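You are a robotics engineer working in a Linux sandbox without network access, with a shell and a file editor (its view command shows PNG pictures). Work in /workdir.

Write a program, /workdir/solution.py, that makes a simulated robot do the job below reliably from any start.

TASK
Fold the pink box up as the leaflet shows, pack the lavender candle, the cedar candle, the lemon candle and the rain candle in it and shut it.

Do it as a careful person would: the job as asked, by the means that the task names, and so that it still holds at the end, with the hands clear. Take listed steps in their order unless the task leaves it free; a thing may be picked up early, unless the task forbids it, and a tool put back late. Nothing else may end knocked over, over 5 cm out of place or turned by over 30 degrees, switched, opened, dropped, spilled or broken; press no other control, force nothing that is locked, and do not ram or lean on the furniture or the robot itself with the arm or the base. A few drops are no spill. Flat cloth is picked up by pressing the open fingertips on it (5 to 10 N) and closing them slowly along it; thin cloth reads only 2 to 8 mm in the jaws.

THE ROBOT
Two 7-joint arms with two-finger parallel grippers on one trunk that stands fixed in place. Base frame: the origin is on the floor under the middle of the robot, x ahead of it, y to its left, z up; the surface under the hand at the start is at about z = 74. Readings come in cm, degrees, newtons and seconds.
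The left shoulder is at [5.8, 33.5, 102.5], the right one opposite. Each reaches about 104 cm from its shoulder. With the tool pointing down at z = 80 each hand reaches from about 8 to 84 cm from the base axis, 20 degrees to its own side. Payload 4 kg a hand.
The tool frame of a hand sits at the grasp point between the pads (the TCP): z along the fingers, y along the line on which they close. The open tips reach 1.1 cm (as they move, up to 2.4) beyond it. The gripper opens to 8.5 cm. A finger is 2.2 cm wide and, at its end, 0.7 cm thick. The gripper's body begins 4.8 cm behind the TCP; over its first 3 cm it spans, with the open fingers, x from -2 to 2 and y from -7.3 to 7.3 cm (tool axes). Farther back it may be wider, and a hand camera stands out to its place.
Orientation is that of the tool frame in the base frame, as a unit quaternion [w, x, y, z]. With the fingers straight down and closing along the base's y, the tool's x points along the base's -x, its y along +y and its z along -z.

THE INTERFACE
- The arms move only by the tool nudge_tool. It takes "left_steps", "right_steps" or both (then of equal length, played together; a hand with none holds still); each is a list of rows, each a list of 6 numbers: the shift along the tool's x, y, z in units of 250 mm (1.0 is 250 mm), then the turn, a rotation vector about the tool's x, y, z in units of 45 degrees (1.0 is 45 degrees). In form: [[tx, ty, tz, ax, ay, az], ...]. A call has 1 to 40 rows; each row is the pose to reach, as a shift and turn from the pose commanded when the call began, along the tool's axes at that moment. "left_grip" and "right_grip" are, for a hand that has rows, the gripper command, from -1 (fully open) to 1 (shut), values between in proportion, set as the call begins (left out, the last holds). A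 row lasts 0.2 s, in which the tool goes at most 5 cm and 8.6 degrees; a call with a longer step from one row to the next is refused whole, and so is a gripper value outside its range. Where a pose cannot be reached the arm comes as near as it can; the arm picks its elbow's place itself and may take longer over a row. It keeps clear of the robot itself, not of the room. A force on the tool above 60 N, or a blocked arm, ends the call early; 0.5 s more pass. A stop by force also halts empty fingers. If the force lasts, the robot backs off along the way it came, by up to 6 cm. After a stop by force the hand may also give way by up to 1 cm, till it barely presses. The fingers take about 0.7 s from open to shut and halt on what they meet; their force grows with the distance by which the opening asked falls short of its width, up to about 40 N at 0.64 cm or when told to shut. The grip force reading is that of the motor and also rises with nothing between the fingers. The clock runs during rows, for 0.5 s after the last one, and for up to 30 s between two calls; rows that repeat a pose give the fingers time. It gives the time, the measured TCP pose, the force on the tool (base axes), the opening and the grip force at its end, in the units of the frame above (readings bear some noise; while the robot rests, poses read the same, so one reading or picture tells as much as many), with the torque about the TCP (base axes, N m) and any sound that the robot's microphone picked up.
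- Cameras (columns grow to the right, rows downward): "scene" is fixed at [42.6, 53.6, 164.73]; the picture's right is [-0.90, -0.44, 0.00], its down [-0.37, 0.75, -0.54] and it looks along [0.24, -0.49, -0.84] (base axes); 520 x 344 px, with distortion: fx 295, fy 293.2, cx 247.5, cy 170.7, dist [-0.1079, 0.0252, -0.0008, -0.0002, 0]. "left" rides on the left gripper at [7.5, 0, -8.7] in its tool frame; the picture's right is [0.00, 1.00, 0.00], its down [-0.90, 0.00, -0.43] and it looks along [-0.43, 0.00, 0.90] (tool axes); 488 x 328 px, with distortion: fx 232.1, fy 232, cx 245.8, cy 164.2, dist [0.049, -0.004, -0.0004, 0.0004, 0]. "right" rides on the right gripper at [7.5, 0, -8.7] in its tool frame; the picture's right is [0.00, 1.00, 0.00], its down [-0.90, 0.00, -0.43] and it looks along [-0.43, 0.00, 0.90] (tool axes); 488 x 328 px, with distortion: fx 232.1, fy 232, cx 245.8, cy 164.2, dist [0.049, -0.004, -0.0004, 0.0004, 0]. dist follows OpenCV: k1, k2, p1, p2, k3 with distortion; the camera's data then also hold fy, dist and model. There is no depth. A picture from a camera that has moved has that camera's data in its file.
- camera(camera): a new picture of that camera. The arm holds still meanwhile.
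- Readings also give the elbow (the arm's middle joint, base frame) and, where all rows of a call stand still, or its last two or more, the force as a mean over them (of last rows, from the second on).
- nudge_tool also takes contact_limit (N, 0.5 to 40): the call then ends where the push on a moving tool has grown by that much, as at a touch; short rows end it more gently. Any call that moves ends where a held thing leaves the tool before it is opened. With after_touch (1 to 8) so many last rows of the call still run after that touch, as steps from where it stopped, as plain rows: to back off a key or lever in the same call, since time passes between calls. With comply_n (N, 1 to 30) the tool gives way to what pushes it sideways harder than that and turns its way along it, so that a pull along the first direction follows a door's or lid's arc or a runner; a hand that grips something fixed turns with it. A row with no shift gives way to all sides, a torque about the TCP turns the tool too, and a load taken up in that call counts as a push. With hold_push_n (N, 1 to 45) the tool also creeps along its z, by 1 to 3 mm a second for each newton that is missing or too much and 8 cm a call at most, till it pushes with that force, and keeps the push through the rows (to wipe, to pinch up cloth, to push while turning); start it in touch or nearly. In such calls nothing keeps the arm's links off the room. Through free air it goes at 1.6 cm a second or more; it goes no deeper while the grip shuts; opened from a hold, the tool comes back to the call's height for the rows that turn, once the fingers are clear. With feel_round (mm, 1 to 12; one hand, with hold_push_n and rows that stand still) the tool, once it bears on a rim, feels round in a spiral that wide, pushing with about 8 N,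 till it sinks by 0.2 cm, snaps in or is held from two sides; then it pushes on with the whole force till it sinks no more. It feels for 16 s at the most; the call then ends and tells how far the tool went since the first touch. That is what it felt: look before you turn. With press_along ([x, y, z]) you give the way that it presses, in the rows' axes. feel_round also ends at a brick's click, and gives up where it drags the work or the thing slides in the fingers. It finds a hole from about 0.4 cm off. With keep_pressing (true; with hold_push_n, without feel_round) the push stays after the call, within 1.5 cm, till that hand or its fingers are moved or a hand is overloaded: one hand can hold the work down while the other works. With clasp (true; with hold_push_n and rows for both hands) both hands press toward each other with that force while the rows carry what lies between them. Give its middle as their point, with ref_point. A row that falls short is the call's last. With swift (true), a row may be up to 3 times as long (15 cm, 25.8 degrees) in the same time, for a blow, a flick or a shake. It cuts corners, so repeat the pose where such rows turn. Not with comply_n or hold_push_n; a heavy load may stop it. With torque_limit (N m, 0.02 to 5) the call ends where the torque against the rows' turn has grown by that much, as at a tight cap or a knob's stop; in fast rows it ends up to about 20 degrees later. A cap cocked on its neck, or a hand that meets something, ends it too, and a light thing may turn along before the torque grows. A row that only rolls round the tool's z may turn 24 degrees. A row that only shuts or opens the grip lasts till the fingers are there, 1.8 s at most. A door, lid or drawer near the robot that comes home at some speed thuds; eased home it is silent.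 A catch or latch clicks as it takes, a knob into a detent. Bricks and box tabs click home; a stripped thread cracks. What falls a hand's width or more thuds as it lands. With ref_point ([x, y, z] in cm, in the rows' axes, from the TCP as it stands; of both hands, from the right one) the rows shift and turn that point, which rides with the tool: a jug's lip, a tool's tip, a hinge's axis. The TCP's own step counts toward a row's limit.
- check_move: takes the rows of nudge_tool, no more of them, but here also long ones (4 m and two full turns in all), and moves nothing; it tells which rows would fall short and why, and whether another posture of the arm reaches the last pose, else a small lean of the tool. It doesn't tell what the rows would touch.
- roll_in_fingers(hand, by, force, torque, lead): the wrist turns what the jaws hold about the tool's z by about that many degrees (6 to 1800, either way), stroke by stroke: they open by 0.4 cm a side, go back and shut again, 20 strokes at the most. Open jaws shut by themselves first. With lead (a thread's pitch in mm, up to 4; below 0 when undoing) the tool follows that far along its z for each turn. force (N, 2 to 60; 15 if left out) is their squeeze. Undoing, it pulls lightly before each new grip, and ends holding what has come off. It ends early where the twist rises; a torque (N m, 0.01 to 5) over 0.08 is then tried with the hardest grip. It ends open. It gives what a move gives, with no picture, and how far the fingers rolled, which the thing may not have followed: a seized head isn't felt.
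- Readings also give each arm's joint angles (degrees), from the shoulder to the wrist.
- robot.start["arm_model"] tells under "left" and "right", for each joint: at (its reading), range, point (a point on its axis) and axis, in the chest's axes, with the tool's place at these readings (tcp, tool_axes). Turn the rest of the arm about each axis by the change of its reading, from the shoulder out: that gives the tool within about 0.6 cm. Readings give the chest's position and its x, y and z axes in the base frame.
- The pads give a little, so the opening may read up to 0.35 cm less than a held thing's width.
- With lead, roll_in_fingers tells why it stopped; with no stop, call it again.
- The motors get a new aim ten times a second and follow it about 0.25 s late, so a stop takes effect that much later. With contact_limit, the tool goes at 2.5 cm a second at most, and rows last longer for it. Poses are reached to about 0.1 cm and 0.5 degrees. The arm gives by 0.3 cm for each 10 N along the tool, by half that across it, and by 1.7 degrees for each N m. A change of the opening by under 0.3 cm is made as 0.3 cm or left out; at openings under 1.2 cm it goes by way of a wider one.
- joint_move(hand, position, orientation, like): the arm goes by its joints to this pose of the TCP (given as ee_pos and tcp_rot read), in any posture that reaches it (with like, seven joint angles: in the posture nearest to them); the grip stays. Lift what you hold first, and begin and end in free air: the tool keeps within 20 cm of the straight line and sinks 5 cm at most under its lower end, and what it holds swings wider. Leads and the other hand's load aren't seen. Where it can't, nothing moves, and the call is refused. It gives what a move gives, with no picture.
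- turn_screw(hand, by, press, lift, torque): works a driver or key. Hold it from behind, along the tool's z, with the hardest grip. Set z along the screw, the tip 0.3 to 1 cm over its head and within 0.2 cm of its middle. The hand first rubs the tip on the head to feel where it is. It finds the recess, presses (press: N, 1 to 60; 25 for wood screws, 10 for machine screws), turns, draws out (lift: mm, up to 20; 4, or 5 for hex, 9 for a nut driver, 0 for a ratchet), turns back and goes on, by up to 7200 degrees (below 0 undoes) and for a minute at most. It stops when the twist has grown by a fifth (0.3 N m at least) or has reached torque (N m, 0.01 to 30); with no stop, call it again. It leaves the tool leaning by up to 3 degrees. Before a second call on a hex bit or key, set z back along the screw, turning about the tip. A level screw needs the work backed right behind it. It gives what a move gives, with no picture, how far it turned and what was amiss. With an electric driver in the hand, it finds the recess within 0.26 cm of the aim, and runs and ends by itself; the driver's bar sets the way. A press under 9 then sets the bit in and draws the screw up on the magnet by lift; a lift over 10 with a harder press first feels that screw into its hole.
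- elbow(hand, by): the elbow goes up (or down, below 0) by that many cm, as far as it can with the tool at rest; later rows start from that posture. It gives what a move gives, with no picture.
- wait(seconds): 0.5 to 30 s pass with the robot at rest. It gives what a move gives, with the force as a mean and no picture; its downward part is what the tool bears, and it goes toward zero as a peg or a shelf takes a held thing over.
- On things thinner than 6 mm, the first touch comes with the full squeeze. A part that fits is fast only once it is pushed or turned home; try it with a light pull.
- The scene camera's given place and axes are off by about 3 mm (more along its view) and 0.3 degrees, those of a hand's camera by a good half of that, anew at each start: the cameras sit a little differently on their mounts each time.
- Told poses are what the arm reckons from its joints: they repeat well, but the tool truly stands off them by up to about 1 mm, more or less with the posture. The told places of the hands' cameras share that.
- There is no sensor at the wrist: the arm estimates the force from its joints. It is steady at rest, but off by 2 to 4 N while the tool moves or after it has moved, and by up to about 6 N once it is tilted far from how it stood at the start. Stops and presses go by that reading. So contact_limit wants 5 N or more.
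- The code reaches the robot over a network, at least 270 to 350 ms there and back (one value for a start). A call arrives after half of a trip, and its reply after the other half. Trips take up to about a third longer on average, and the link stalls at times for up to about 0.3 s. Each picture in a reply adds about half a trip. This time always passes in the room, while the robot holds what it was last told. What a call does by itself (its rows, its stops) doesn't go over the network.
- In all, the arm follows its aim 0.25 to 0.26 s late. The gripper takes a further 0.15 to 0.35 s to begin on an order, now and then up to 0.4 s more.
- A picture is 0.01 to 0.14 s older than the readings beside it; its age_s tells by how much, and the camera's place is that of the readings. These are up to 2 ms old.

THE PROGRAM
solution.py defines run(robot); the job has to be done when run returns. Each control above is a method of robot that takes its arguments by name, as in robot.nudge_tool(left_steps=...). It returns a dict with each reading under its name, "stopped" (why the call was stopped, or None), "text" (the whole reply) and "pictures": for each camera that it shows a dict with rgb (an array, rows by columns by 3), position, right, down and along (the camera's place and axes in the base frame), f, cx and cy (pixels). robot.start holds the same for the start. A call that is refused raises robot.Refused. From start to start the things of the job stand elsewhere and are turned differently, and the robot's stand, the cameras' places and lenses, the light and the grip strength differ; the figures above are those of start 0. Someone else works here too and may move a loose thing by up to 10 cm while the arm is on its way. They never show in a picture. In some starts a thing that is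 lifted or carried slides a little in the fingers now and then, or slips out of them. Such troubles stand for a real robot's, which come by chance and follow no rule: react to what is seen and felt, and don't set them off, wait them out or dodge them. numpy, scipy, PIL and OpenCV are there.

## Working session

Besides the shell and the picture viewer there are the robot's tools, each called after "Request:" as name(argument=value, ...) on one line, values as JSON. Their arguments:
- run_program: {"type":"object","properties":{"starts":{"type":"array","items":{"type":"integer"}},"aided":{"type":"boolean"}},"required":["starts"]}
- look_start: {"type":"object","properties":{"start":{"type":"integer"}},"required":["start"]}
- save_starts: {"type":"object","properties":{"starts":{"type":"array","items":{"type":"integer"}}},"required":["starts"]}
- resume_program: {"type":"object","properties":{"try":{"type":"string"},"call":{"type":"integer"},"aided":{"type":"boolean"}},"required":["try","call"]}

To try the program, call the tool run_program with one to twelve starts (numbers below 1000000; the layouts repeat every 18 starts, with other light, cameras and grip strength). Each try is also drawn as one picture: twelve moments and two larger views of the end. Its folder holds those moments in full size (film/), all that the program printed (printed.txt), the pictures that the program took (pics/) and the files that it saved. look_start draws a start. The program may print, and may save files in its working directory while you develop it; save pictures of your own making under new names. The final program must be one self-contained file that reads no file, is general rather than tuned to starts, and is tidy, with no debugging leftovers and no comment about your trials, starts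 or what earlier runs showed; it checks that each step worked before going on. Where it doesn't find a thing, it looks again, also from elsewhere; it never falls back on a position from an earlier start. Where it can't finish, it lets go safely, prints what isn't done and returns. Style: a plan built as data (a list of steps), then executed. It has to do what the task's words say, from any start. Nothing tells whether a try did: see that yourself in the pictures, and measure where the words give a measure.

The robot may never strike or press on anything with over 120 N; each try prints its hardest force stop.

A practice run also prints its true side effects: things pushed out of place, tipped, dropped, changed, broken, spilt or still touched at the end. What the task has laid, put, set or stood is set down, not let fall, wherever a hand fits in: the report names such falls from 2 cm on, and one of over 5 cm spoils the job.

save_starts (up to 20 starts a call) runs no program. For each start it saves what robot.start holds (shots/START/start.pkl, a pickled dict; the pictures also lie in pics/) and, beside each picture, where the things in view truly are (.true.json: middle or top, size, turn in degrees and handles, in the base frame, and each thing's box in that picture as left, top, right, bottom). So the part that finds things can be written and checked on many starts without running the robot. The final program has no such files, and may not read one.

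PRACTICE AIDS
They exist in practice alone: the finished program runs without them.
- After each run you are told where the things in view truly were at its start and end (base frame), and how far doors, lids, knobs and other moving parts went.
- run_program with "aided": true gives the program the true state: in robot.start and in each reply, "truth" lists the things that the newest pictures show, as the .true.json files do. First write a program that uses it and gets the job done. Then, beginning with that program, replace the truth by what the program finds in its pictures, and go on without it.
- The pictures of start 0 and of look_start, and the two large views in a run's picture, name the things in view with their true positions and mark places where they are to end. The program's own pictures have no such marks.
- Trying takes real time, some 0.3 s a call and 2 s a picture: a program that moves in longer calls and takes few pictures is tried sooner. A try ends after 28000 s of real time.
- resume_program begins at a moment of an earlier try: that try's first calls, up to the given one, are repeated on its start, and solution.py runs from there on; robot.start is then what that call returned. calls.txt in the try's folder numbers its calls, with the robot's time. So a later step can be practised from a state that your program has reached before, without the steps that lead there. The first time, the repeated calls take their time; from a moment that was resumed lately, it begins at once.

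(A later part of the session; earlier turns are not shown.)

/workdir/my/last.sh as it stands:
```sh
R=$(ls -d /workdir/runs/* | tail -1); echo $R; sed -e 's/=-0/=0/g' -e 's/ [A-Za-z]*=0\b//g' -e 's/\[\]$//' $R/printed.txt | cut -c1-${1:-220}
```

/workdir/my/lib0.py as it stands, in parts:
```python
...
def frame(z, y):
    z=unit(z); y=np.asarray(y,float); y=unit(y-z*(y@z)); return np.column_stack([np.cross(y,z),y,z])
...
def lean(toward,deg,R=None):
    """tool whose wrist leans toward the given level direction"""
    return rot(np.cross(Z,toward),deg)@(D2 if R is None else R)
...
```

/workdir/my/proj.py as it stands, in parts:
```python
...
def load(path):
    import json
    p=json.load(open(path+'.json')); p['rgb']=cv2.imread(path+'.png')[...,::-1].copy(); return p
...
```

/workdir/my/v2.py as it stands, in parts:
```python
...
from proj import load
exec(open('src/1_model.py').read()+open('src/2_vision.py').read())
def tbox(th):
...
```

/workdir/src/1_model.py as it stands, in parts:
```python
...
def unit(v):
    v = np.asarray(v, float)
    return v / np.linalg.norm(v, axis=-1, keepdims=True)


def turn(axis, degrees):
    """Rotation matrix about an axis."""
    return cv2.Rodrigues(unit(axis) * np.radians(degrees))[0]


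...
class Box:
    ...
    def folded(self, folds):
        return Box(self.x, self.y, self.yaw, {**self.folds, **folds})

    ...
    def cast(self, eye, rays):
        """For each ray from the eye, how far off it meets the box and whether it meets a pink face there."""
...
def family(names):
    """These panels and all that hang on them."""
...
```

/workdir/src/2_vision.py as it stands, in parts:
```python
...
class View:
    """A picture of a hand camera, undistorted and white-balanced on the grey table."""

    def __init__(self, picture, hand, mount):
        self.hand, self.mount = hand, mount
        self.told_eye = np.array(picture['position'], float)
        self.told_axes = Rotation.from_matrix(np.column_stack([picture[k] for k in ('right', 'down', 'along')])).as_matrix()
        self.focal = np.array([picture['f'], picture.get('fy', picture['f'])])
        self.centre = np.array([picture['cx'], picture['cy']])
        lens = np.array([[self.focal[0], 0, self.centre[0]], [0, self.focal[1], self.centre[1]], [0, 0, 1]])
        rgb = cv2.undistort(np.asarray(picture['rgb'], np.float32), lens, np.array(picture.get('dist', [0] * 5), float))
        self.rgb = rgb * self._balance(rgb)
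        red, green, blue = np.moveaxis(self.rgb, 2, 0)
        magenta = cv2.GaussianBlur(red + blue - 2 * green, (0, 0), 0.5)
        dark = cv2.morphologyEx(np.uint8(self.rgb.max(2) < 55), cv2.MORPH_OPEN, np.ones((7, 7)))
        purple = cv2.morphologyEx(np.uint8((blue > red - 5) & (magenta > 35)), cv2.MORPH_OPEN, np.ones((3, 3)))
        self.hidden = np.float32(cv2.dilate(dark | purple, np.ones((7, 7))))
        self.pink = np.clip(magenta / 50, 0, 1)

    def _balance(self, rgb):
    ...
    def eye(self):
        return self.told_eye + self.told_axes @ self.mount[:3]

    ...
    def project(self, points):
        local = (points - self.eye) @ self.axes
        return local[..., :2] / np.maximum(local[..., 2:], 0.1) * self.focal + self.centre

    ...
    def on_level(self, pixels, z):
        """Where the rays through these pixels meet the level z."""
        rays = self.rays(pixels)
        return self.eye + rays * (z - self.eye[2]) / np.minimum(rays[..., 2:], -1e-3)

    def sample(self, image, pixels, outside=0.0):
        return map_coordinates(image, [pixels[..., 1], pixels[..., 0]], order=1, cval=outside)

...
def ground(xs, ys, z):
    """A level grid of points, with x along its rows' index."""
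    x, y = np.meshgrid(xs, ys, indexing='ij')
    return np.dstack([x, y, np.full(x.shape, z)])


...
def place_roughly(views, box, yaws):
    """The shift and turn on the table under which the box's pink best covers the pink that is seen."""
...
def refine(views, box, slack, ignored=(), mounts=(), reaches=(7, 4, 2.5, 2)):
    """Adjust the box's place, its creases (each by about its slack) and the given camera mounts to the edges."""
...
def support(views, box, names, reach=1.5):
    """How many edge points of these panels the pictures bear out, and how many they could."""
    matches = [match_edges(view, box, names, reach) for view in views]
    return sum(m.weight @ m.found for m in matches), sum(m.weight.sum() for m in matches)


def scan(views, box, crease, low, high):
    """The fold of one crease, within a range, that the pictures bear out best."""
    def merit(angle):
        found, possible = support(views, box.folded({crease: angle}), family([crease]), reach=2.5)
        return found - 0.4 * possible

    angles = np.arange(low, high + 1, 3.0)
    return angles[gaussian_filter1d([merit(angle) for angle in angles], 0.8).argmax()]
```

```bash
cd /workdir; sed -n '/^def run/,$p' runs/016_start0/solution.py; head -3 runs/016_start0/calls.txt | cut -c1-100; grep -n -i "resum" runs/01[678]_start0/calls.txt | head; sed -e 's/=-0/=0/g' -e 's/ [A-Za-z]*=0\b//g' runs/017_start0/printed.txt | cut -c1-200; wc -l runs/01[5678]_start0/calls.txt; grep -h "allow a turn" runs/014_start0/printed.txt | head -1 | cut -c150-500; diff <(sed -n '/^def s_sides/,$p' runs/015_start0/solution.py) my/e7.py
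```

```text
def run(robot):
    A=Arms(robot)
    B=true_box(A.last)
    P=lambda y,z,t,w: B.tip((0,y,z),lean(Y,t),w,(0,-w/2))
    A.go(left=[P(9.1,0.7,-4,2.3)]); show(A,'low')
    up(A,'right',6); show(A,'holder off')
    for w,z,t in ((1.9,0.65,-1),(1.5,0.6,3),(1.2,0.6,7),(0.9,0.6,10),(0.9,0.6,0)):
        A.go(left=[P(9.0,z,t,w)]*6,lg=w); show(A,f'w {w} {A.last["left_width"]} {A.last["left_gripper_force"]}')
    A.go(lg=2.5); show(A,'open')
    A.go(left=[P(9.8,10,0,2.5)]); show(A,'up')
    A.last=robot.elbow(hand='left',by=20); show(A,'elbow'); print(A.last['left_joint angles'])
    A.go(left=[B.tip((-6,2,12),lean(-Y,15))]); show(A,'look'); A.cam('left')
1 5.5 s nudge_tool
2 7.3 s nudge_tool
3 10.3 s nudge_tool
#1 above: L[53.3 14.7 82.5] F[-0.4 1.1 0.9] R[55.0 0.8 81.4] F[-0.8 -0.9 1.2] E[31.6 23.6 134.5] | ([54.9, 6.6, 74.2], -168.0, 0) WT=70 IW=108 FW=90 fFE=90 nBE=-1 nS=88 fS=88
#2 press 5.3: L[53.3 14.7 82.0] F[-1.1 1.7 7.2] R[55.0 0.7 81.4] F[-0.7 -0.8 1.1] E[31.9 23.5 134.3] | ([54.9, 6.6, 74.1], -168.0, 0) WT=70 IW=108 FW=90 fFE=90 nBE=-1 nS=88 fS=88
#3 press 5.0: L[53.3 14.7 82.0] F[-2.3 2.3 11.2] R[55.0 0.7 81.4] F[-0.6 -0.7 1.1] E[31.9 23.5 134.2] | ([54.9, 6.6, 74.1], -168.0, 0) WT=70 IW=108 FW=90 fFE=90 nBE=-1 nS=88 fS=88
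#4 press 4.6: L[53.3 14.7 82.0] F[-4.6 3.4 18.8] R[54.9 0.7 81.4] F[-0.7 -0.7 1.1] E[31.9 23.5 134.2] | ([54.9, 6.6, 74.1], -168.0, 0) WT=70 IW=108 FW=90 fFE=90 nBE=-1 nS=88 fS=88
off left 1.32 0.4 [21.2, 41.0, 0.1, 91.8, 0.2, 47.0, -33.2]
#5 press 4.2: L[53.3 14.7 81.9] F[-6.8 4.4 25.9] R[54.9 0.7 81.4] F[-0.7 -0.8 1.1] E[31.9 23.5 134.2] | ([54.9, 6.6, 74.1], -168.0, 0) WT=70 IW=108 FW=90 fFE=90 nBE=-1 nS=88 fS=88
off left 1.72 0.4 [21.1, 41.0, 0.0, 91.9, 0.2, 46.8, -33.1]
#6 press 3.8: L[53.3 14.6 81.9] F[-8.4 4.3 32.8] R[54.9 0.7 81.4] F[-0.7 -0.7 1.1] E[31.9 23.6 134.2] | ([54.9, 6.6, 74.1], -168.0, 0) WT=70 IW=108 FW=90 fFE=90 nBE=-1 nS=88 fS=88
   >> 7 ['stopped in row 9 (left hand): the force on the tool passed its limit at 61 N (the readings are from after the ']
STOPPED stopped in row 9 (left hand): the force on the tool passed its limit at 61 
#7 press 3.4: L[53.4 14.7 82.0] F[-2.4 2.2 5.0] R[55.0 0.7 81.4] F[-0.6 -0.8 0.8] E[31.9 23.8 134.3] | ([55.0, 6.6, 74.1], -168.0, 0) WT=70 IW=107 FW=90 fFE=90 nBE=-1 nS=88 fS=88
#8 up: L[53.1 14.7 86.3] F[0.3 1.6 -1.7] R[55.0 0.7 81.4] F[-0.6 -0.8 1.0] E[29.9 24.3 136.0] | ([55.0, 6.6, 74.1], -168.0, 0) WT=70 IW=107 FW=90 nBE=-1 nS=88 fFE=90 fS=88
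#9 look: L[48.8 6.6 88.2] F[1.1 0.8 0.1] R[55.0 0.7 81.4] F[-0.8 -0.4 1.2] E[28.2 15.0 133.3] | ([55.0, 6.6, 74.1], -168.0, 0) nBE=-1 nS=88 fS=88 WT=70 IW=107 FW=90 fFE=90
  119 runs/015_start0/calls.txt
  125 runs/016_start0/calls.txt
  135 runs/017_start0/calls.txt
  146 runs/018_start0/calls.txt
  525 total
fBE=-0 FW=0 nFE=88 WT=0 LID=-0 ["left joints allow a turn about the tool's z of: [230.0, -180.0]"]
```

```bash
cd /workdir; sed -n '/^def run/,$p' runs/018_start0/solution.py; sed -e 's/=-0/=0/g' -e 's/ [A-Za-z]*=0\b//g' runs/018_start0/printed.txt | cut -c1-200; sed -n '100,146p' runs/018_start0/calls.txt | awk '{printf "%s:%s ",$1,$2}'; echo; sed -n '100,135p' runs/015_start0/calls.txt | awk '{printf "%s:%s ",$1,$2}'; echo; sed -n '100,135p' runs/016_start0/calls.txt | awk '{printf "%s:%s ",$1,$2}'; echo;  sed -n '100,135p' runs/017_start0/calls.txt | awk '{printf "%s:%s ",$1,$2}'; cat my/e9.py | head -30
```

```text
def run(robot):
    A=Arms(robot)
    B=true_box(A.last)
    A.go(left=[B.tip((0,8.3,10),D2,2.5),B.tip((0,8.3,1.8),D2,2.5)],lg=2.5); show(A,'above')
    for w in (1.2,0.8,0.5):
        A.go(lg=w); A.go(lg=w); show(A,f'w {w} {A.last["left_width"]} {A.last["left_gripper_force"]}')
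    A.go(lg=2.5); show(A,'open')
    A.go(left=[B.tip((0,8.3,10),D2)]); show(A,'up')
    A.go(left=[B.tip((-6,2,12),lean(-Y,15))]); show(A,'look'); A.cam('left')
#1 above: L[53.3 14.7 78.1] F[0.1 1.7 1.5] R[55.0 0.7 81.4] F[-1.0 -0.9 1.4] E[33.8 22.9 132.4] | ([55.0, 6.6, 74.1], -168.0, 0) IW=107 WT=70 FW=90 fFE=90 nFE=90 nBE=-1 nS=88 fS=88
#3 w 1.2 1.2 0.1: L[53.3 14.7 78.2] F[0.1 1.5 1.4] R[55.0 0.7 81.4] F[-1.0 -1.0 1.4] E[33.8 22.9 132.4] | ([54.9, 6.6, 74.2], -168.0, 0) IW=108 WT=70 FW=90 fFE=90 nFE=90 nBE=-1 nS=88 fS=88
#5 w 0.8 0.92 15.6: L[53.3 14.7 78.2] F[0.1 1.7 1.4] R[55.0 0.7 81.4] F[-1.1 -0.9 1.3] E[33.8 22.9 132.4] | ([54.9, 6.6, 74.2], -168.0, 0) IW=107 WT=73 FW=90 fFE=90 nFE=90 nBE=-1 nS=88 fS=88
#7 w 0.5 0.92 22.8: L[53.3 14.7 78.2] F[0.0 1.7 1.2] R[55.0 0.7 81.4] F[-1.1 -1.0 1.3] E[33.8 22.9 132.4] | ([54.9, 6.6, 74.2], -168.0, 0) IW=107 WT=73 FW=90 fFE=90 nFE=90 nBE=-1 nS=88 fS=88
#8 open: L[53.3 14.7 78.2] F[0.2 1.6 0.9] R[55.0 0.7 81.4] F[-1.0 -1.0 1.3] E[33.8 22.9 132.4] | ([54.9, 6.6, 74.2], -168.0, 0) WT=74 IW=105 FW=90 nFE=90 fFE=90 nBE=-1 nS=88 fS=88
#9 up: L[53.2 14.7 86.4] F[1.3 1.0 -0.7] R[55.0 0.7 81.4] F[-1.4 -1.2 0.9] E[29.9 24.4 136.0] | ([54.9, 6.6, 74.2], -168.0, 0) WT=74 IW=105 FW=90 nBE=-1 nS=88 nFE=90 fFE=90 fS=88
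#10 look: L[48.9 6.8 88.3] F[1.1 0.6 0.5] R[55.0 0.7 81.4] F[-1.5 -1.2 1.1] E[28.0 14.9 133.5] | ([54.9, 6.6, 74.2], -168.0, 0) nBE=-1 nS=88 fS=88 WT=74 nFE=90 IW=105 FW=90 fFE=90
100:216.1 101:218.7 102:220.5 103:222.9 104:224.4 105:226.4 106:228.2 107:229.8 108:231.5 109:233.2 110:234.8 111:236.6 112:238.4 113:240.2 114:241.8 115:243.2 116:245.2 117:247.2 118:249.8 119:251.8 120:254.5 121:257.0 122:258.6 123:259.7 124:261.2 125:261.6 126:263.3 127:264.9 128:266.1 129:267.6 130:268.8 131:270.2 132:272.7 133:274.0 134:275.5 135:275.8 136:278.0 137:280.0 138:281.6 139:283.2 140:284.8 141:286.4 142:288.1 143:290.1 144:291.5 145:292.9 146:293.2 
100:216.1 101:218.7 102:220.5 103:222.9 104:224.4 105:226.4 106:228.2 107:229.8 108:231.5 109:233.2 110:234.8 111:236.6 112:238.4 113:240.2 114:241.4 115:243.8 116:245.6 117:248.0 118:250.2 119:250.5 
100:216.1 101:218.7 102:220.5 103:222.9 104:224.4 105:226.4 106:228.2 107:229.8 108:231.5 109:233.2 110:234.8 111:236.6 112:238.4 113:240.2 114:241.8 115:243.2 116:245.2 117:247.2 118:249.8 119:251.8 120:254.5 121:257.0 122:258.6 123:259.7 124:261.2 125:261.6 
100:216.1 101:218.7 102:220.5 103:222.9 104:224.4 105:226.4 106:228.2 107:229.8 108:231.5 109:233.2 110:234.8 111:236.6 112:238.4 113:240.2 114:241.8 115:243.2 116:245.2 117:247.2 118:249.8 119:251.8 120:254.5 121:257.0 122:258.6 123:259.7 124:261.2 125:261.6 126:263.3 127:264.9 128:266.1 129:267.6 130:268.8 131:270.2 132:272.7 133:274.0 134:275.5 135:275.8 EDGE=48.55
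RN=rot(X,12)@rot(Y,-40)@D2
def ear_pose(B,sx,sy,psi,phi,R,r=4.0,z=3.0,gap=0):
    f,s=np.radians(phi),np.radians(psi)
    u=np.array([sx*np.cos(f),0,np.sin(f)]); n=np.array([-sx*np.sin(f),0,np.cos(f)])
    e=sy*Y*np.cos(s)+n*np.sin(s); m=-sy*Y*np.sin(s)+n*np.cos(s); m[2]=0; m=unit(m)
    c=np.array([sx*8.15,sy*8.35,0.13])+4.3*u+r*e
    k=R.T@m; off=0.13+0.3+abs(k[0])*0.8+abs(k[1])*0.85+gap
    c=c-m*off
    tip=c+R[:,2]*(z-c[2])/R[2,2]
    return B.tip(tip,R)
def ear(A,B,h,sx,sy,R,top=160,phi=89):
    p0=ear_pose(B,sx,sy,0,phi,R,gap=1.2)
    A.go(**{h:[(p0[0]+[0,0,6],p0[1]),p0]}); show(A,'beside')
    path=[ear_pose(B,sx,sy,a,phi,R) for a in range(0,top+1,10)]
    A.go(**{h:path},step=0.8); show(A,'top')
    back=path[:6:-1]
    A.go(**{h:back+[(back[-1][0]+[0,0,6],back[-1][1])]},step=1.5); show(A,'released')
def s_slide(A):
    A.go(right=[([50,-25,95],lean(-Y,20))],left=[([50,10,95],D2)],lg=6)
    for i in range(3):
        B=true_box(A.last); G=Box([EDGE+4.0,B.o[1]],0)
        yaw=np.degrees(np.arctan2(B.R[1,0],B.R[0,0])); print('box',B.o,yaw)
        if abs(B.o[0]-G.o[0])<0.4 and abs(yaw)<1.5: break
        hold(A,'left',B,(1,-3),D2,0.3,6,7)
        p,R=A.cmd['left']; q,Q=G.tip((1,-3,0),D2,6); q[2]=p[2]; q+=0.1*unit(q-p)
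        A.go(left=[(q,Q)],step=0.5,turn=1); show(A,f'slid')
        up(A,'left',7)
    A.go(lg=0)
def s_be(A):
```

```bash
cd /workdir; for r in 019 020; do echo "## $r"; sed -n '/^def s_roll/,$p;/^def run/,$p' runs/${r}_start0/solution.py | uniq | tail -32; wc -l runs/${r}_start0/calls.txt;  sed -e 's/=-0/=0/g' -e 's/ [A-Za-z]*=0\b//g' -e 's/ E\[[^]]*\]//' runs/${r}_start0/printed.txt | cut -c1-200 | head -12; done; sed -n '110,135p' runs/019_start0/calls.txt | awk '{printf "%s:%s ",$1,$2}'; grep -l "click" runs/*/printed.txt
```

```text
## 019
def run(robot):
    A=Arms(robot)
    B=true_box(A.last)
    A.go(left=[B.tip((0,8.2,10),D2),B.tip((0,8.2,6.0),D2)],lg=0); show(A,'above')
    for z in (5.3,4.9,4.5,4.1):
        A.go(left=[B.tip((0,8.2,z),D2)],step=0.2); show(A,f'press {z}')
    A.go(left=[B.tip((0,8.2,10),D2)]); show(A,'up')
    A.go(left=[B.tip((-6,2,12),lean(-Y,15))]); show(A,'look'); A.cam('left')
154 runs/019_start0/calls.txt
#1 above: L[53.2 14.6 82.3] F[1.3 0.8 0.6] R[55.0 0.7 81.4] F[-1.2 -0.5 1.1] | ([54.9, 6.6, 74.2], -168.0, 0) WT=74 IW=105 FW=90 nFE=90 fFE=90 nBE=-1 nS=88 fS=88
   >> 2 ['heard: click, click']
#2 press 5.3: L[53.3 14.6 81.9] F[-0.4 0.9 6.0] R[55.0 0.7 81.4] F[-1.0 -0.7 1.1] | ([54.9, 6.6, 74.1], -168.0, 0) WT=80 IW=99 FW=90 nFE=90 fFE=90 nBE=-1 nS=89 fS=89
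#3 press 4.9: L[53.3 14.5 81.8] F[-2.7 0.9 14.2] R[55.0 0.7 81.4] F[-1.0 -0.6 1.0] | ([54.9, 6.6, 74.1], -168.0, 0) WT=80 IW=99 FW=90 nFE=91 fFE=91 nBE=-1 nS=89 fS=89
#4 press 4.5: L[53.3 14.5 81.8] F[-4.3 2.0 19.5] R[55.0 0.7 81.4] F[-1.2 -0.6 1.1] | ([54.9, 6.6, 74.1], -168.0, 0) WT=82 IW=97 FW=90 nFE=91 fFE=91 nBE=-1 nS=89 fS=89
off left 1.29 0.4 [21.2, 41.2, 0.2, 91.8, -0.5, 46.8, -31.9]
#5 press 4.1: L[53.3 14.5 81.8] F[-6.7 3.0 26.9] R[54.9 0.7 81.4] F[-1.1 -0.6 1.1] | ([54.9, 6.6, 74.1], -168.0, 0) WT=88 IW=92 FW=90 nFE=91 fFE=91 nBE=-1 nS=89 fS=89
#6 up: L[53.2 14.6 86.3] F[0.7 1.1 -0.1] R[55.0 0.7 81.4] F[-0.9 -0.6 1.0] | ([54.9, 6.7, 74.2], -168.0, 0) WT=89 IW=90 FW=89 nBE=-1 nS=89 nFE=90 fFE=90 fS=89
#7 look: L[48.8 6.8 88.3] F[1.1 1.5 0.2] R[55.0 0.7 81.4] F[-1.1 -0.1 0.3] | ([54.9, 6.7, 74.2], -168.0, 0) nBE=-1 nS=89 fS=89 WT=89 nFE=90 IW=90 FW=89 fFE=90
## 020
def run(robot):
    A=Arms(robot)
    for f in STAGES:
        f(A); print('== end of',f.__name__,'call',A.n)
STAGES=[s_slide,s_be,s_tip2,s_lid]
218 runs/020_start0/calls.txt
box [54.9   6.66 74.  ] 11.850285126718239
#4 hold: L[56.5 3.8 76.2] F[-0.7 1.6 6.8] R[50.1 -24.9 95.0] F[-0.6 -0.6 0.8] | ([55.0, 6.6, 74.1], -168.0, 0) fS=89 nS=89 IW=90 FW=89 WT=89 fFE=90 nBE=-1 nFE=90
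#5 slid: L[53.6 3.6 76.2] F[3.0 0.0 2.8] R[50.1 -24.9 95.0] F[-0.5 -0.6 0.7] | ([53.2, 6.6, 74.1], -169.0, 0) nS=89 fS=89 IW=90 nBE=-1 FW=89 WT=89 nFE=90 fFE=90
box [53.12  6.6  74.  ] 11.34239038139124
#9 hold: L[54.7 3.9 76.2] F[0.0 1.9 6.2] R[50.1 -24.9 95.0] F[-0.4 -0.4 0.5] | ([53.1, 6.6, 74.1], -169.0, 0) fS=89 nS=89 IW=90 FW=89 WT=89 fFE=90 nBE=-1 nFE=90
#10 slid: L[53.6 3.5 76.2] F[3.2 1.0 3.7] R[50.1 -24.9 95.0] F[-0.3 -0.4 0.4] | ([52.7, 6.5, 74.1], -169.0, 0) fS=89 nS=89 IW=90 FW=89 nBE=-1 WT=89 fFE=90 nFE=90
box [52.68  6.52 74.  ] 10.975956722119186
#14 hold: L[54.2 3.8 76.2] F[-1.3 2.0 6.0] R[50.1 -24.9 95.0] F[-0.2 -0.2 0.5] | ([52.7, 6.5, 74.1], -169.0, 0) fS=89 nS=89 IW=90 FW=89 WT=89 fFE=90 nBE=-1 nFE=90
#15 slid: L[53.7 3.4 76.2] F[2.3 2.9 5.2] R[50.1 -24.9 95.0] F[-0.2 -0.2 0.6] | ([52.6, 6.5, 74.1], -169.0, 0) fS=89 nS=89 IW=90 nBE=-1 FW=89 WT=89 fFE=90 nFE=90
== end of s_slide call 17
#20 hold: L[52.0 9.9 78.0] F[-2.3 2.3 17.1] R[50.1 -24.9 95.0] F[0.8 0.0 1.0] | ([52.5, 6.6, 74.2], -169.0, 0) IW=85 WT=94 FW=90 fFE=90 nFE=90 fS=90 nS=90 nBE=-1
#21 beside: L[52.0 9.9 78.0] F[-1.7 2.7 16.1] R[65.3 -3.6 79.4] F[1.0 1.1 0.5] | ([52.5, 6.6, 74.2], -169.0, 0) IW=85 WT=94 FW=90 fFE=90 nFE=90 fS=90 nS=90 fW=1
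110:234.8 111:236.6 112:238.4 113:240.2 114:241.8 115:243.2 116:245.2 117:247.2 118:249.8 119:251.8 120:254.5 121:257.0 122:258.6 123:259.7 124:261.2 125:261.6 126:263.3 127:264.9 128:266.1 129:267.6 130:268.8 131:270.2 132:272.7 133:274.0 134:275.5 135:275.8 runs/019_start0/printed.txt
```

```bash
cd /workdir; python3 - <<'E'
import re
s=open('src/2_vision.py').read()
s=s.replace("""        self.hidden = np.float32(cv2.dilate(dark | purple, np.ones((7, 7))))
        self.pink = np.clip(magenta / 50, 0, 1)
""","""        self.dark = np.float32(cv2.dilate(dark, np.ones((7, 7))))
        self.hidden = np.float32(cv2.dilate(dark | purple, np.ones((7, 7))))
        self.pink = np.clip(magenta / 50, 0, 1)
        self.hue, self.saturation, self.value = np.moveaxis(cv2.cvtColor(self.rgb, cv2.COLOR_RGB2HSV), 2, 0)
        self.grey = np.float32((self.saturation < 0.15) & (self.value > 65) & (self.value < 175))
""")
s=s.replace("def __init__(self, picture, hand, mount):\n        self.hand, self.mount = hand, mount","def __init__(self, picture, mount):\n        self.mount = mount")
s+='''

def merit(views, box, names):
    found, possible = support(views, box, names, reach=2.5)
    return found - 0.4 * possible


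def borne_out(views, box, names=PANELS):
    """The share of the box's visible edges that the pictures bear out."""
    found, possible = support(views, box, names)
    return found / max(possible, 40)


def fit_box(views, box, expected):
    """Fit the box anew after a step that should have left these creases at about these folds."""
    loose = family(expected)
    steady = set(PANELS) - loose
    slack = {name: 3.0 for name in CREASES if box[name] > 5}
    placed = refine(views, box.folded(expected), slack, loose)
    if borne_out(views, placed, steady) < 0.65:
        other = refine(views, place_roughly(views, box.folded(expected), range(-24, 25, 4)), slack, loose)
        placed = max(placed, other, key=lambda guess: borne_out(views, guess, steady))
    guesses = [placed]
    if len(expected) > 1:
        guesses.append(placed.folded({name: box[name] for name in expected}))
    for i, guess in enumerate(guesses):
        for name in expected:
            guess = guess.folded({name: scan(views, guess, name, 0, 120)})
        guesses[i] = refine(views, guess, {**slack, **dict.fromkeys(expected, 6.0)}, reaches=(4, 2.5, 2))
    return max(guesses, key=lambda guess: merit(views, guess, PANELS))


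# ---------------------------------------------------------------- the candles and the table's edge

CANDLE_HUES = {'lavender': (255, 300), 'cedar': (75, 150), 'lemon': (41, 65), 'rain': (200, 240)}
CANDLE_RADIUS, CANDLE_HEIGHT = 2.55, 3.4
ROUND = np.array([(cos(a), sin(a)) for a in range(0, 360, 10)])
CANDLE_RIMS = np.array([(*(CANDLE_RADIUS * way), z) for z in (0, CANDLE_HEIGHT) for way in ROUND])


def fit_candle(view, blob, box):
    """Where an upright candle stands whose outline is that of these pixels; None if they do not look like one."""
    reach = blob @ ROUND.T
    extent, outermost = reach.max(0) + 0.5, blob[reach.argmax(0)]
    free = view.sample(view.dark, outermost + 2 * ROUND, outside=1.0) < 0.01
    spot = view.on_level(blob.mean(0), TABLE + CANDLE_HEIGHT / 2) - Z * CANDLE_HEIGHT / 2
    for scale in (10, 5, 3, 2, 2):
        rim = spot + CANDLE_RIMS[(view.project(spot + CANDLE_RIMS) @ ROUND.T).argmax(0)]
        distance = np.linalg.norm(rim - view.eye, axis=1)
        usable = free & (box.cast(view.eye, unit(rim - view.eye))[0] > distance - 0.5)
        if usable.sum() < 14:
            return None
        error, along_x, along_y = (np.sum(view.project(rim + d) * ROUND, axis=1) - extent for d in (0 * X, X, Y))
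        slopes = np.column_stack([along_x - error, along_y - error])
        weighted = slopes.T * (usable / (1 + (error / scale) ** 2))
        spot = spot - np.r_[np.linalg.solve(weighted @ slopes, weighted @ error), 0]
    misfit_cm = np.percentile(abs(error[usable]), 70) * distance.mean() / view.focal[0]
    return spot if misfit_cm < 0.35 else None


def find_candle(views, name, box):
    """The foot of a candle, from the nearest camera that sees it standing upright; None if none does."""
    low, high = CANDLE_HUES[name]
    sightings = []
    for view in views:
        mask = np.uint8((view.hue > low) & (view.hue < high) & (view.saturation > 0.25) & (view.value > 35))
        mask = cv2.morphologyEx(mask, cv2.MORPH_OPEN, np.ones((2, 2)), anchor=(0, 0))
        count, labels = cv2.connectedComponents(cv2.dilate(mask, np.ones((7, 7))))
        labels *= mask
        for label in np.flatnonzero(np.bincount(labels.ravel())[1:] > 100) + 1:
            blob = np.argwhere(labels == label)[:, ::-1].astype(np.float32)
            solid = len(blob) > 0.5 * cv2.contourArea(cv2.convexHull(blob))
            spot = fit_candle(view, blob, box) if solid else None
            if spot is not None:
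                sightings.append((np.linalg.norm(spot - view.eye), spot))
    return min(sightings, key=lambda sighting: sighting[0])[1] if sightings else None


def find_edge(views):
    """The table's front edge, where its grey ends against the wooden floor: its x at y = 0 and its slope."""
    xs, ys, run = np.arange(38, 66, 0.1), np.arange(-50, 51.0), 12
    points = []
    for view in views:
        pixels = view.project(ground(xs, ys, TABLE))
        wood = view.sample(np.float32((view.hue > 15) & (view.hue < 45) & (view.saturation > 0.2)), pixels)
        grey = view.sample(view.grey, pixels)
        before, after = (np.lib.stride_tricks.sliding_window_view(image, run, axis=0).mean(2) for image in (wood, grey))
        step = before[:-run] + after[run:]
        points += [(xs[i + run], y) for i, y, best in zip(step.argmax(0), ys, step.max(0))
                   if best > 1.7 and xs[i + run] < view.eye[0] - 3]
    if len(points) < 20:
        return None
    x, y = np.array(points).T
    terms, line = np.column_stack([np.ones_like(y), y]), np.array([np.median(x), 0])
    for scale in (2, 1, 0.5, 0.3):
        weighted = terms.T / (1 + ((x - terms @ line) / scale) ** 2) ** 2
        line = np.linalg.solve(weighted @ terms + np.diag([0, 300]), weighted @ x)
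    return line


def is_bare(views, spot):
    """Whether some picture shows bare table all round this spot."""
    patch = spot + np.array([(*(radius * way), 0) for radius in (2, 4, 6) for way in ROUND])
    return any(view.sample(view.grey, view.project(patch)).mean() > 0.97 for view in views)
'''
old=s[s.index("def scan("):s.index("def merit(views")]
s=s.replace(old,'')
s=s.replace('''def borne_out(''','''def scan(views, box, crease, low, high):
    """The fold of one crease, within a range, that the pictures bear out best."""
    angles = np.arange(low, high + 1, 3.0)
    merits = [merit(views, box.folded({crease: angle}), family([crease])) for angle in angles]
    return angles[gaussian_filter1d(merits, 0.8).argmax()]


def borne_out(''')
open('src/2_vision.py','w').write(s)
E
cat > src/3_hands.py <<'E'


# ---------------------------------------------------------------- the hands

HANDS = ('left', 'right')
OUTWARD = {'left': 1, 'right': -1}
OTHER = {'left': 'right', 'right': 'left'}
OPEN = 8.5
Pose = namedtuple('Pose', 'position axes')


class Trouble(Exception):
    """A move or a look that did not go as planned; the step may be tried again."""


def tool(x=0, y=0, roll=0):
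    """The tool pointing down with its camera on the far side, rolled, then leaned with the wrist toward x and y."""
    return turn(X, -y) @ turn(Y, x) @ turn(Z, roll) @ np.diag([1.0, -1.0, -1.0])


def shifted(pose, by):
    return Pose(pose.position + by, pose.axes)


def rotation_between(axes, other):
    """Rotation vector, in degrees about the first axes, that takes them to the other."""
    return Rotation.from_matrix(axes.T @ other).as_rotvec(degrees=True)


def blend(pose, other, share):
    spin = Rotation.from_rotvec(rotation_between(pose.axes, other.axes) * share, degrees=True)
    return Pose(pose.position + (other.position - pose.position) * share, pose.axes @ spin.as_matrix())


def gap(pose, other):
    """Distance and angle between two poses."""
    return np.array([np.linalg.norm(other.position - pose.position), np.linalg.norm(rotation_between(pose.axes, other.axes))])


def fingertip(box, point, lean, width=0.0, aside=0.0):
    """The pose that puts the fingers' ends at a point of the box's frame; aside picks a place across the jaws."""
    length = np.sqrt(5.75 ** 2 - (width / 2 - 0.57) ** 2) - 3.3
    axes = box.axes @ lean
    return Pose(box.at(point) - axes @ [0, aside, length], axes)


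def behind_panel(box, hinge, leaves, length, angle, lean, overlap=1.2, lowest=-np.inf):
    """The pose in which the shut fingers push a panel, folded by this angle, from behind and near its free edge."""
    along, face = leaves * cos(angle) + Z * sin(angle), Z * cos(angle) - leaves * sin(angle)
    axis = np.cross(leaves, Z)
    fingers = unit(lean[:, 2] - axis * (lean[:, 2] @ axis))
    front = np.cross(axis, fingers)
    front *= np.sign(front @ (face - along))
    on_edge = fingers @ face < 0
    contact = np.array([*hinge, CARD / 2]) + length * along - CARD / 2 * face + overlap * (fingers if on_edge else -along)
    tip = contact - front * (abs(front @ lean) @ [0.8, 0.42, 0]) + 0.3 * (fingers - (front if on_edge else face))
    return fingertip(box, (tip[0], tip[1], max(tip[2], lowest)), lean)


class Hands:
    """Both arms, moved through poses given in the base frame."""

    def __init__(self, robot):
        self.robot, self.reply = robot, robot.start
        self.model = robot.start['arm_model']
        self.aim = {hand: self.pose(hand) for hand in HANDS}
        self.mounts = {hand: np.zeros(6) for hand in HANDS}
        self.sounds = ''

    def pose(self, hand):
        w, x, y, z = self.reply[f'{hand}_tcp_rot']
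        return Pose(np.array(self.reply[f'{hand}_ee_pos'], float), Rotation.from_quat([x, y, z, w]).as_matrix())

    def width(self, hand):
        return self.reply[f'{hand}_width']

    def force(self, hand):
        return np.array(self.reply[f'{hand}_contact_force'], float)

    def look(self, hand):
        return View(self.robot.camera(camera=hand)['pictures'][hand], self.mounts[hand])

    def reaches(self, hand, pose):
        """Whether the wrist comes to lie within the arm's length from the shoulder."""
        shoulder = np.add(self.reply['chest position'], self.model[hand]['point'][1])
        return 27 < np.linalg.norm(pose.position - 31 * pose.axes[:, 2] - shoulder) < 72.5

    def rolled(self, hand, pose):
        """A way to the pose that rolls the tool in the direction which keeps the last joint nearer its middle."""
        start, model = self.aim[hand], self.model[hand]
        relative = start.axes.T @ pose.axes
        twist = np.degrees(np.arctan2(relative[1, 0] - relative[0, 1], relative[0, 0] + relative[1, 1]))
        sense = np.dot(model['axis'][6], model['tool_axes'][2])
        twist = min((twist - 360, twist, twist + 360), key=lambda t: abs(self.reply[f'{hand}_joint angles'][6] + sense * t) + 0.1 * abs(t))
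        unrolled = Pose(pose.position, pose.axes @ turn(Z, -twist))
        legs = int(abs(twist) // 100) + 1
        way = [blend(start, unrolled, (i + 1) / legs) for i in range(legs)]
        return [Pose(leg.position, leg.axes @ turn(Z, twist * (i + 1) / legs)) for i, leg in enumerate(way)]

    def grip(self, hand, width):
        self.move({hand: [self.aim[hand]] * 2}, grips={hand: width})

    def lift(self, hand, by):
        self.move({hand: [shifted(self.aim[hand], Z * by)]})

    def move(self, ways, pace=4.0, spin=8.0, grips=None, touch=None, loaded=False):
        """Take each hand through its poses, leg by leg together, by pace cm and spin degrees a row at most.

        With touch, the move ends where the push has grown by that many newtons, and True is returned.
        """
        options = {f'{hand}_grip': 1 - 2 * width / OPEN for hand, width in (grips or {}).items()}
        if touch:
            options['contact_limit'] = touch
        rows = self._rows(ways, pace, spin)
        for _ in range(len(rows) + 3):
            if not rows:
                return False
            batch, before = rows[:self._batch_size(rows)], dict(self.aim)
            stopped = self._send(batch, options)
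            if not stopped:
                rows = rows[len(batch):]
                self._check_arrival(batch[-1])
            elif 'held thing' in stopped and not loaded:
                last = min(range(len(batch)), key=lambda i: sum(gap(batch[i][h], self.aim[h]) @ [1, 0.2] for h in batch[i]))
                rows = self._rows({hand: [row.get(hand, before[hand]) for row in rows[last:]] for hand in HANDS}, pace, spin)
            elif touch and 'held thing' not in stopped:
                return True
            else:
                raise Trouble(stopped)
        raise Trouble('the move keeps being stopped')

    def _rows(self, ways, pace, spin):
        rows, start = [], {hand: self.aim[hand] for hand in ways}
        for leg in range(max(len(way) for way in ways.values())):
            end = {hand: way[min(leg, len(way) - 1)] for hand, way in ways.items()}
            count = int(max(max(gap(start[hand], end[hand]) / [pace, spin]) for hand in ways) - 1e-6) + 1
            rows += [{hand: blend(start[hand], end[hand], (i + 1) / count) for hand in ways} for i in range(count)]
            start = end
        return rows

    def _batch_size(self, rows):
        """As many rows as one call takes without any of them turning by more than a third of a circle."""
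        for i, row in enumerate(rows[:40]):
            if any(gap(self.aim[hand], pose)[1] > 120 for hand, pose in row.items()):
                return i
        return min(len(rows), 40)

    def _send(self, rows, options):
        steps = {}
        for hand in rows[0]:
            start = self.aim[hand]
            steps[f'{hand}_steps'] = [np.r_[(row[hand].position - start.position) @ start.axes / 25,
                                            rotation_between(start.axes, row[hand].axes) / 45].tolist() for row in rows]
        try:
            self.reply = self.robot.nudge_tool(**steps, **options)
        except self.robot.Refused as refusal:
            raise Trouble(f'a move was refused: {refusal}') from None
        self.sounds += ' '.join(line for line in self.reply['text'].splitlines() if line.startswith('heard'))
        self.aim.update({hand: self.pose(hand) for hand in HANDS} if self.reply['stopped'] else rows[-1])
        return self.reply['stopped']

    def _check_arrival(self, row):
        for hand, pose in row.items():
            if np.any(gap(pose, self.pose(hand)) > [2.0, 5.0]):
                self.aim[hand] = self.pose(hand)
                raise Trouble(f'the {hand} hand fell short of its pose')

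    def take_readings_as_aim(self):
        """In free air, drop any offset that has crept in between the poses asked for and those reached."""
        for hand in HANDS:
            if np.any(gap(self.aim[hand], self.pose(hand)) > [0.2, 0.7]):
                self.aim[hand] = self.pose(hand)
E
python3 -c "
import pickle,numpy as np; s=pickle.load(open('shots/0/start.pkl','rb')); print(s['arm_model']['right']['tool_axes'],s['arm_model']['right']['point'][1]); print(s['text'])"; grep -h ">>" runs/*/printed.txt | sed 's/>> [0-9]* //' | cut -c1-200| sort | uniq -c | sort -rn | head -20
```

```text
[[-1.0, -0.0003, -0.0009], [-0.0003, 1.0, 0.0005], [0.0009, 0.0005, -1.0]] [5.92, -33.53, 0.0]
t: 0.0
left_ee_pos: [47.58, 26.24, 100.19]
left_tcp_rot: [0.001, 0.0, 1.0, 0.0]
left_contact_force: [0.0, 0.0, 0.0]
left_ft_torque: [0.0, 0.0, 0.0]
left_width: 8.52
left_gripper_force: 0.1
left_joint angles: [-19.4, 22.7, -40.4, 92.5, 15.4, 70.4, 156.0]
left_elbow: [20.69, 38.91, 141.51]
right_ee_pos: [51.5, -17.34, 100.15]
right_tcp_rot: [0.001, 0.0, 1.0, 0.0]
right_contact_force: [0.0, 0.0, 0.0]
right_ft_torque: [0.0, 0.0, 0.0]
right_width: 8.52
right_gripper_force: 0.1
right_joint angles: [-9.0, 33.0, -47.4, 80.7, 24.3, 76.7, 140.7]
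right_elbow: [28.11, -37.21, 138.01]
chest position: [-0.0, 0.0, 102.48]
chest axes: [[1.0, 0.0, 0.0], [0.0, 1.0, 0.0], [0.0, 0.0, 1.0]]
      2    ['right hand out of reach, approached as far as the arm can: row 1 (row 1: joint 4 at its end (1 is at the shoul']
      1    ['stopped in row 9 (left hand): the force on the tool passed its limit at 61 N (the readings are from after the ']
      1    ['stopped in row 3 (right hand): the arm was blocked (hand on something outside); the commanded pose is now the ']
      1    ['stopped in row 2 (right hand): the held thing left the tool; the commanded pose is now the measured one']
      1    ['stopped in row 11 (right hand): the force on the tool passed its limit at 64 N (the readings are from after th']
      1    ['right hand out of reach, approached as far as the arm can: row 9 (row 9: joint 4 at its end (1 is at the shoul']
      1    ['right hand out of reach, approached as far as the arm can: row 8 (row 8: joint 4 at its end (1 is at the shoul']
      1    ['right hand out of reach, approached as far as the arm can: row 5 (row 5: joint 4 at its end (1 is at the shoul']
      1    ['right hand out of reach, approached as far as the arm can: row 25 (row 25: joint 4 at its end (1 is at the sho']
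      1    ['right hand out of reach, approached as far as the arm can: row 15 (row 15: joint 4 at its end (1 is at the sho']
      1    ['heard: click, click']
```

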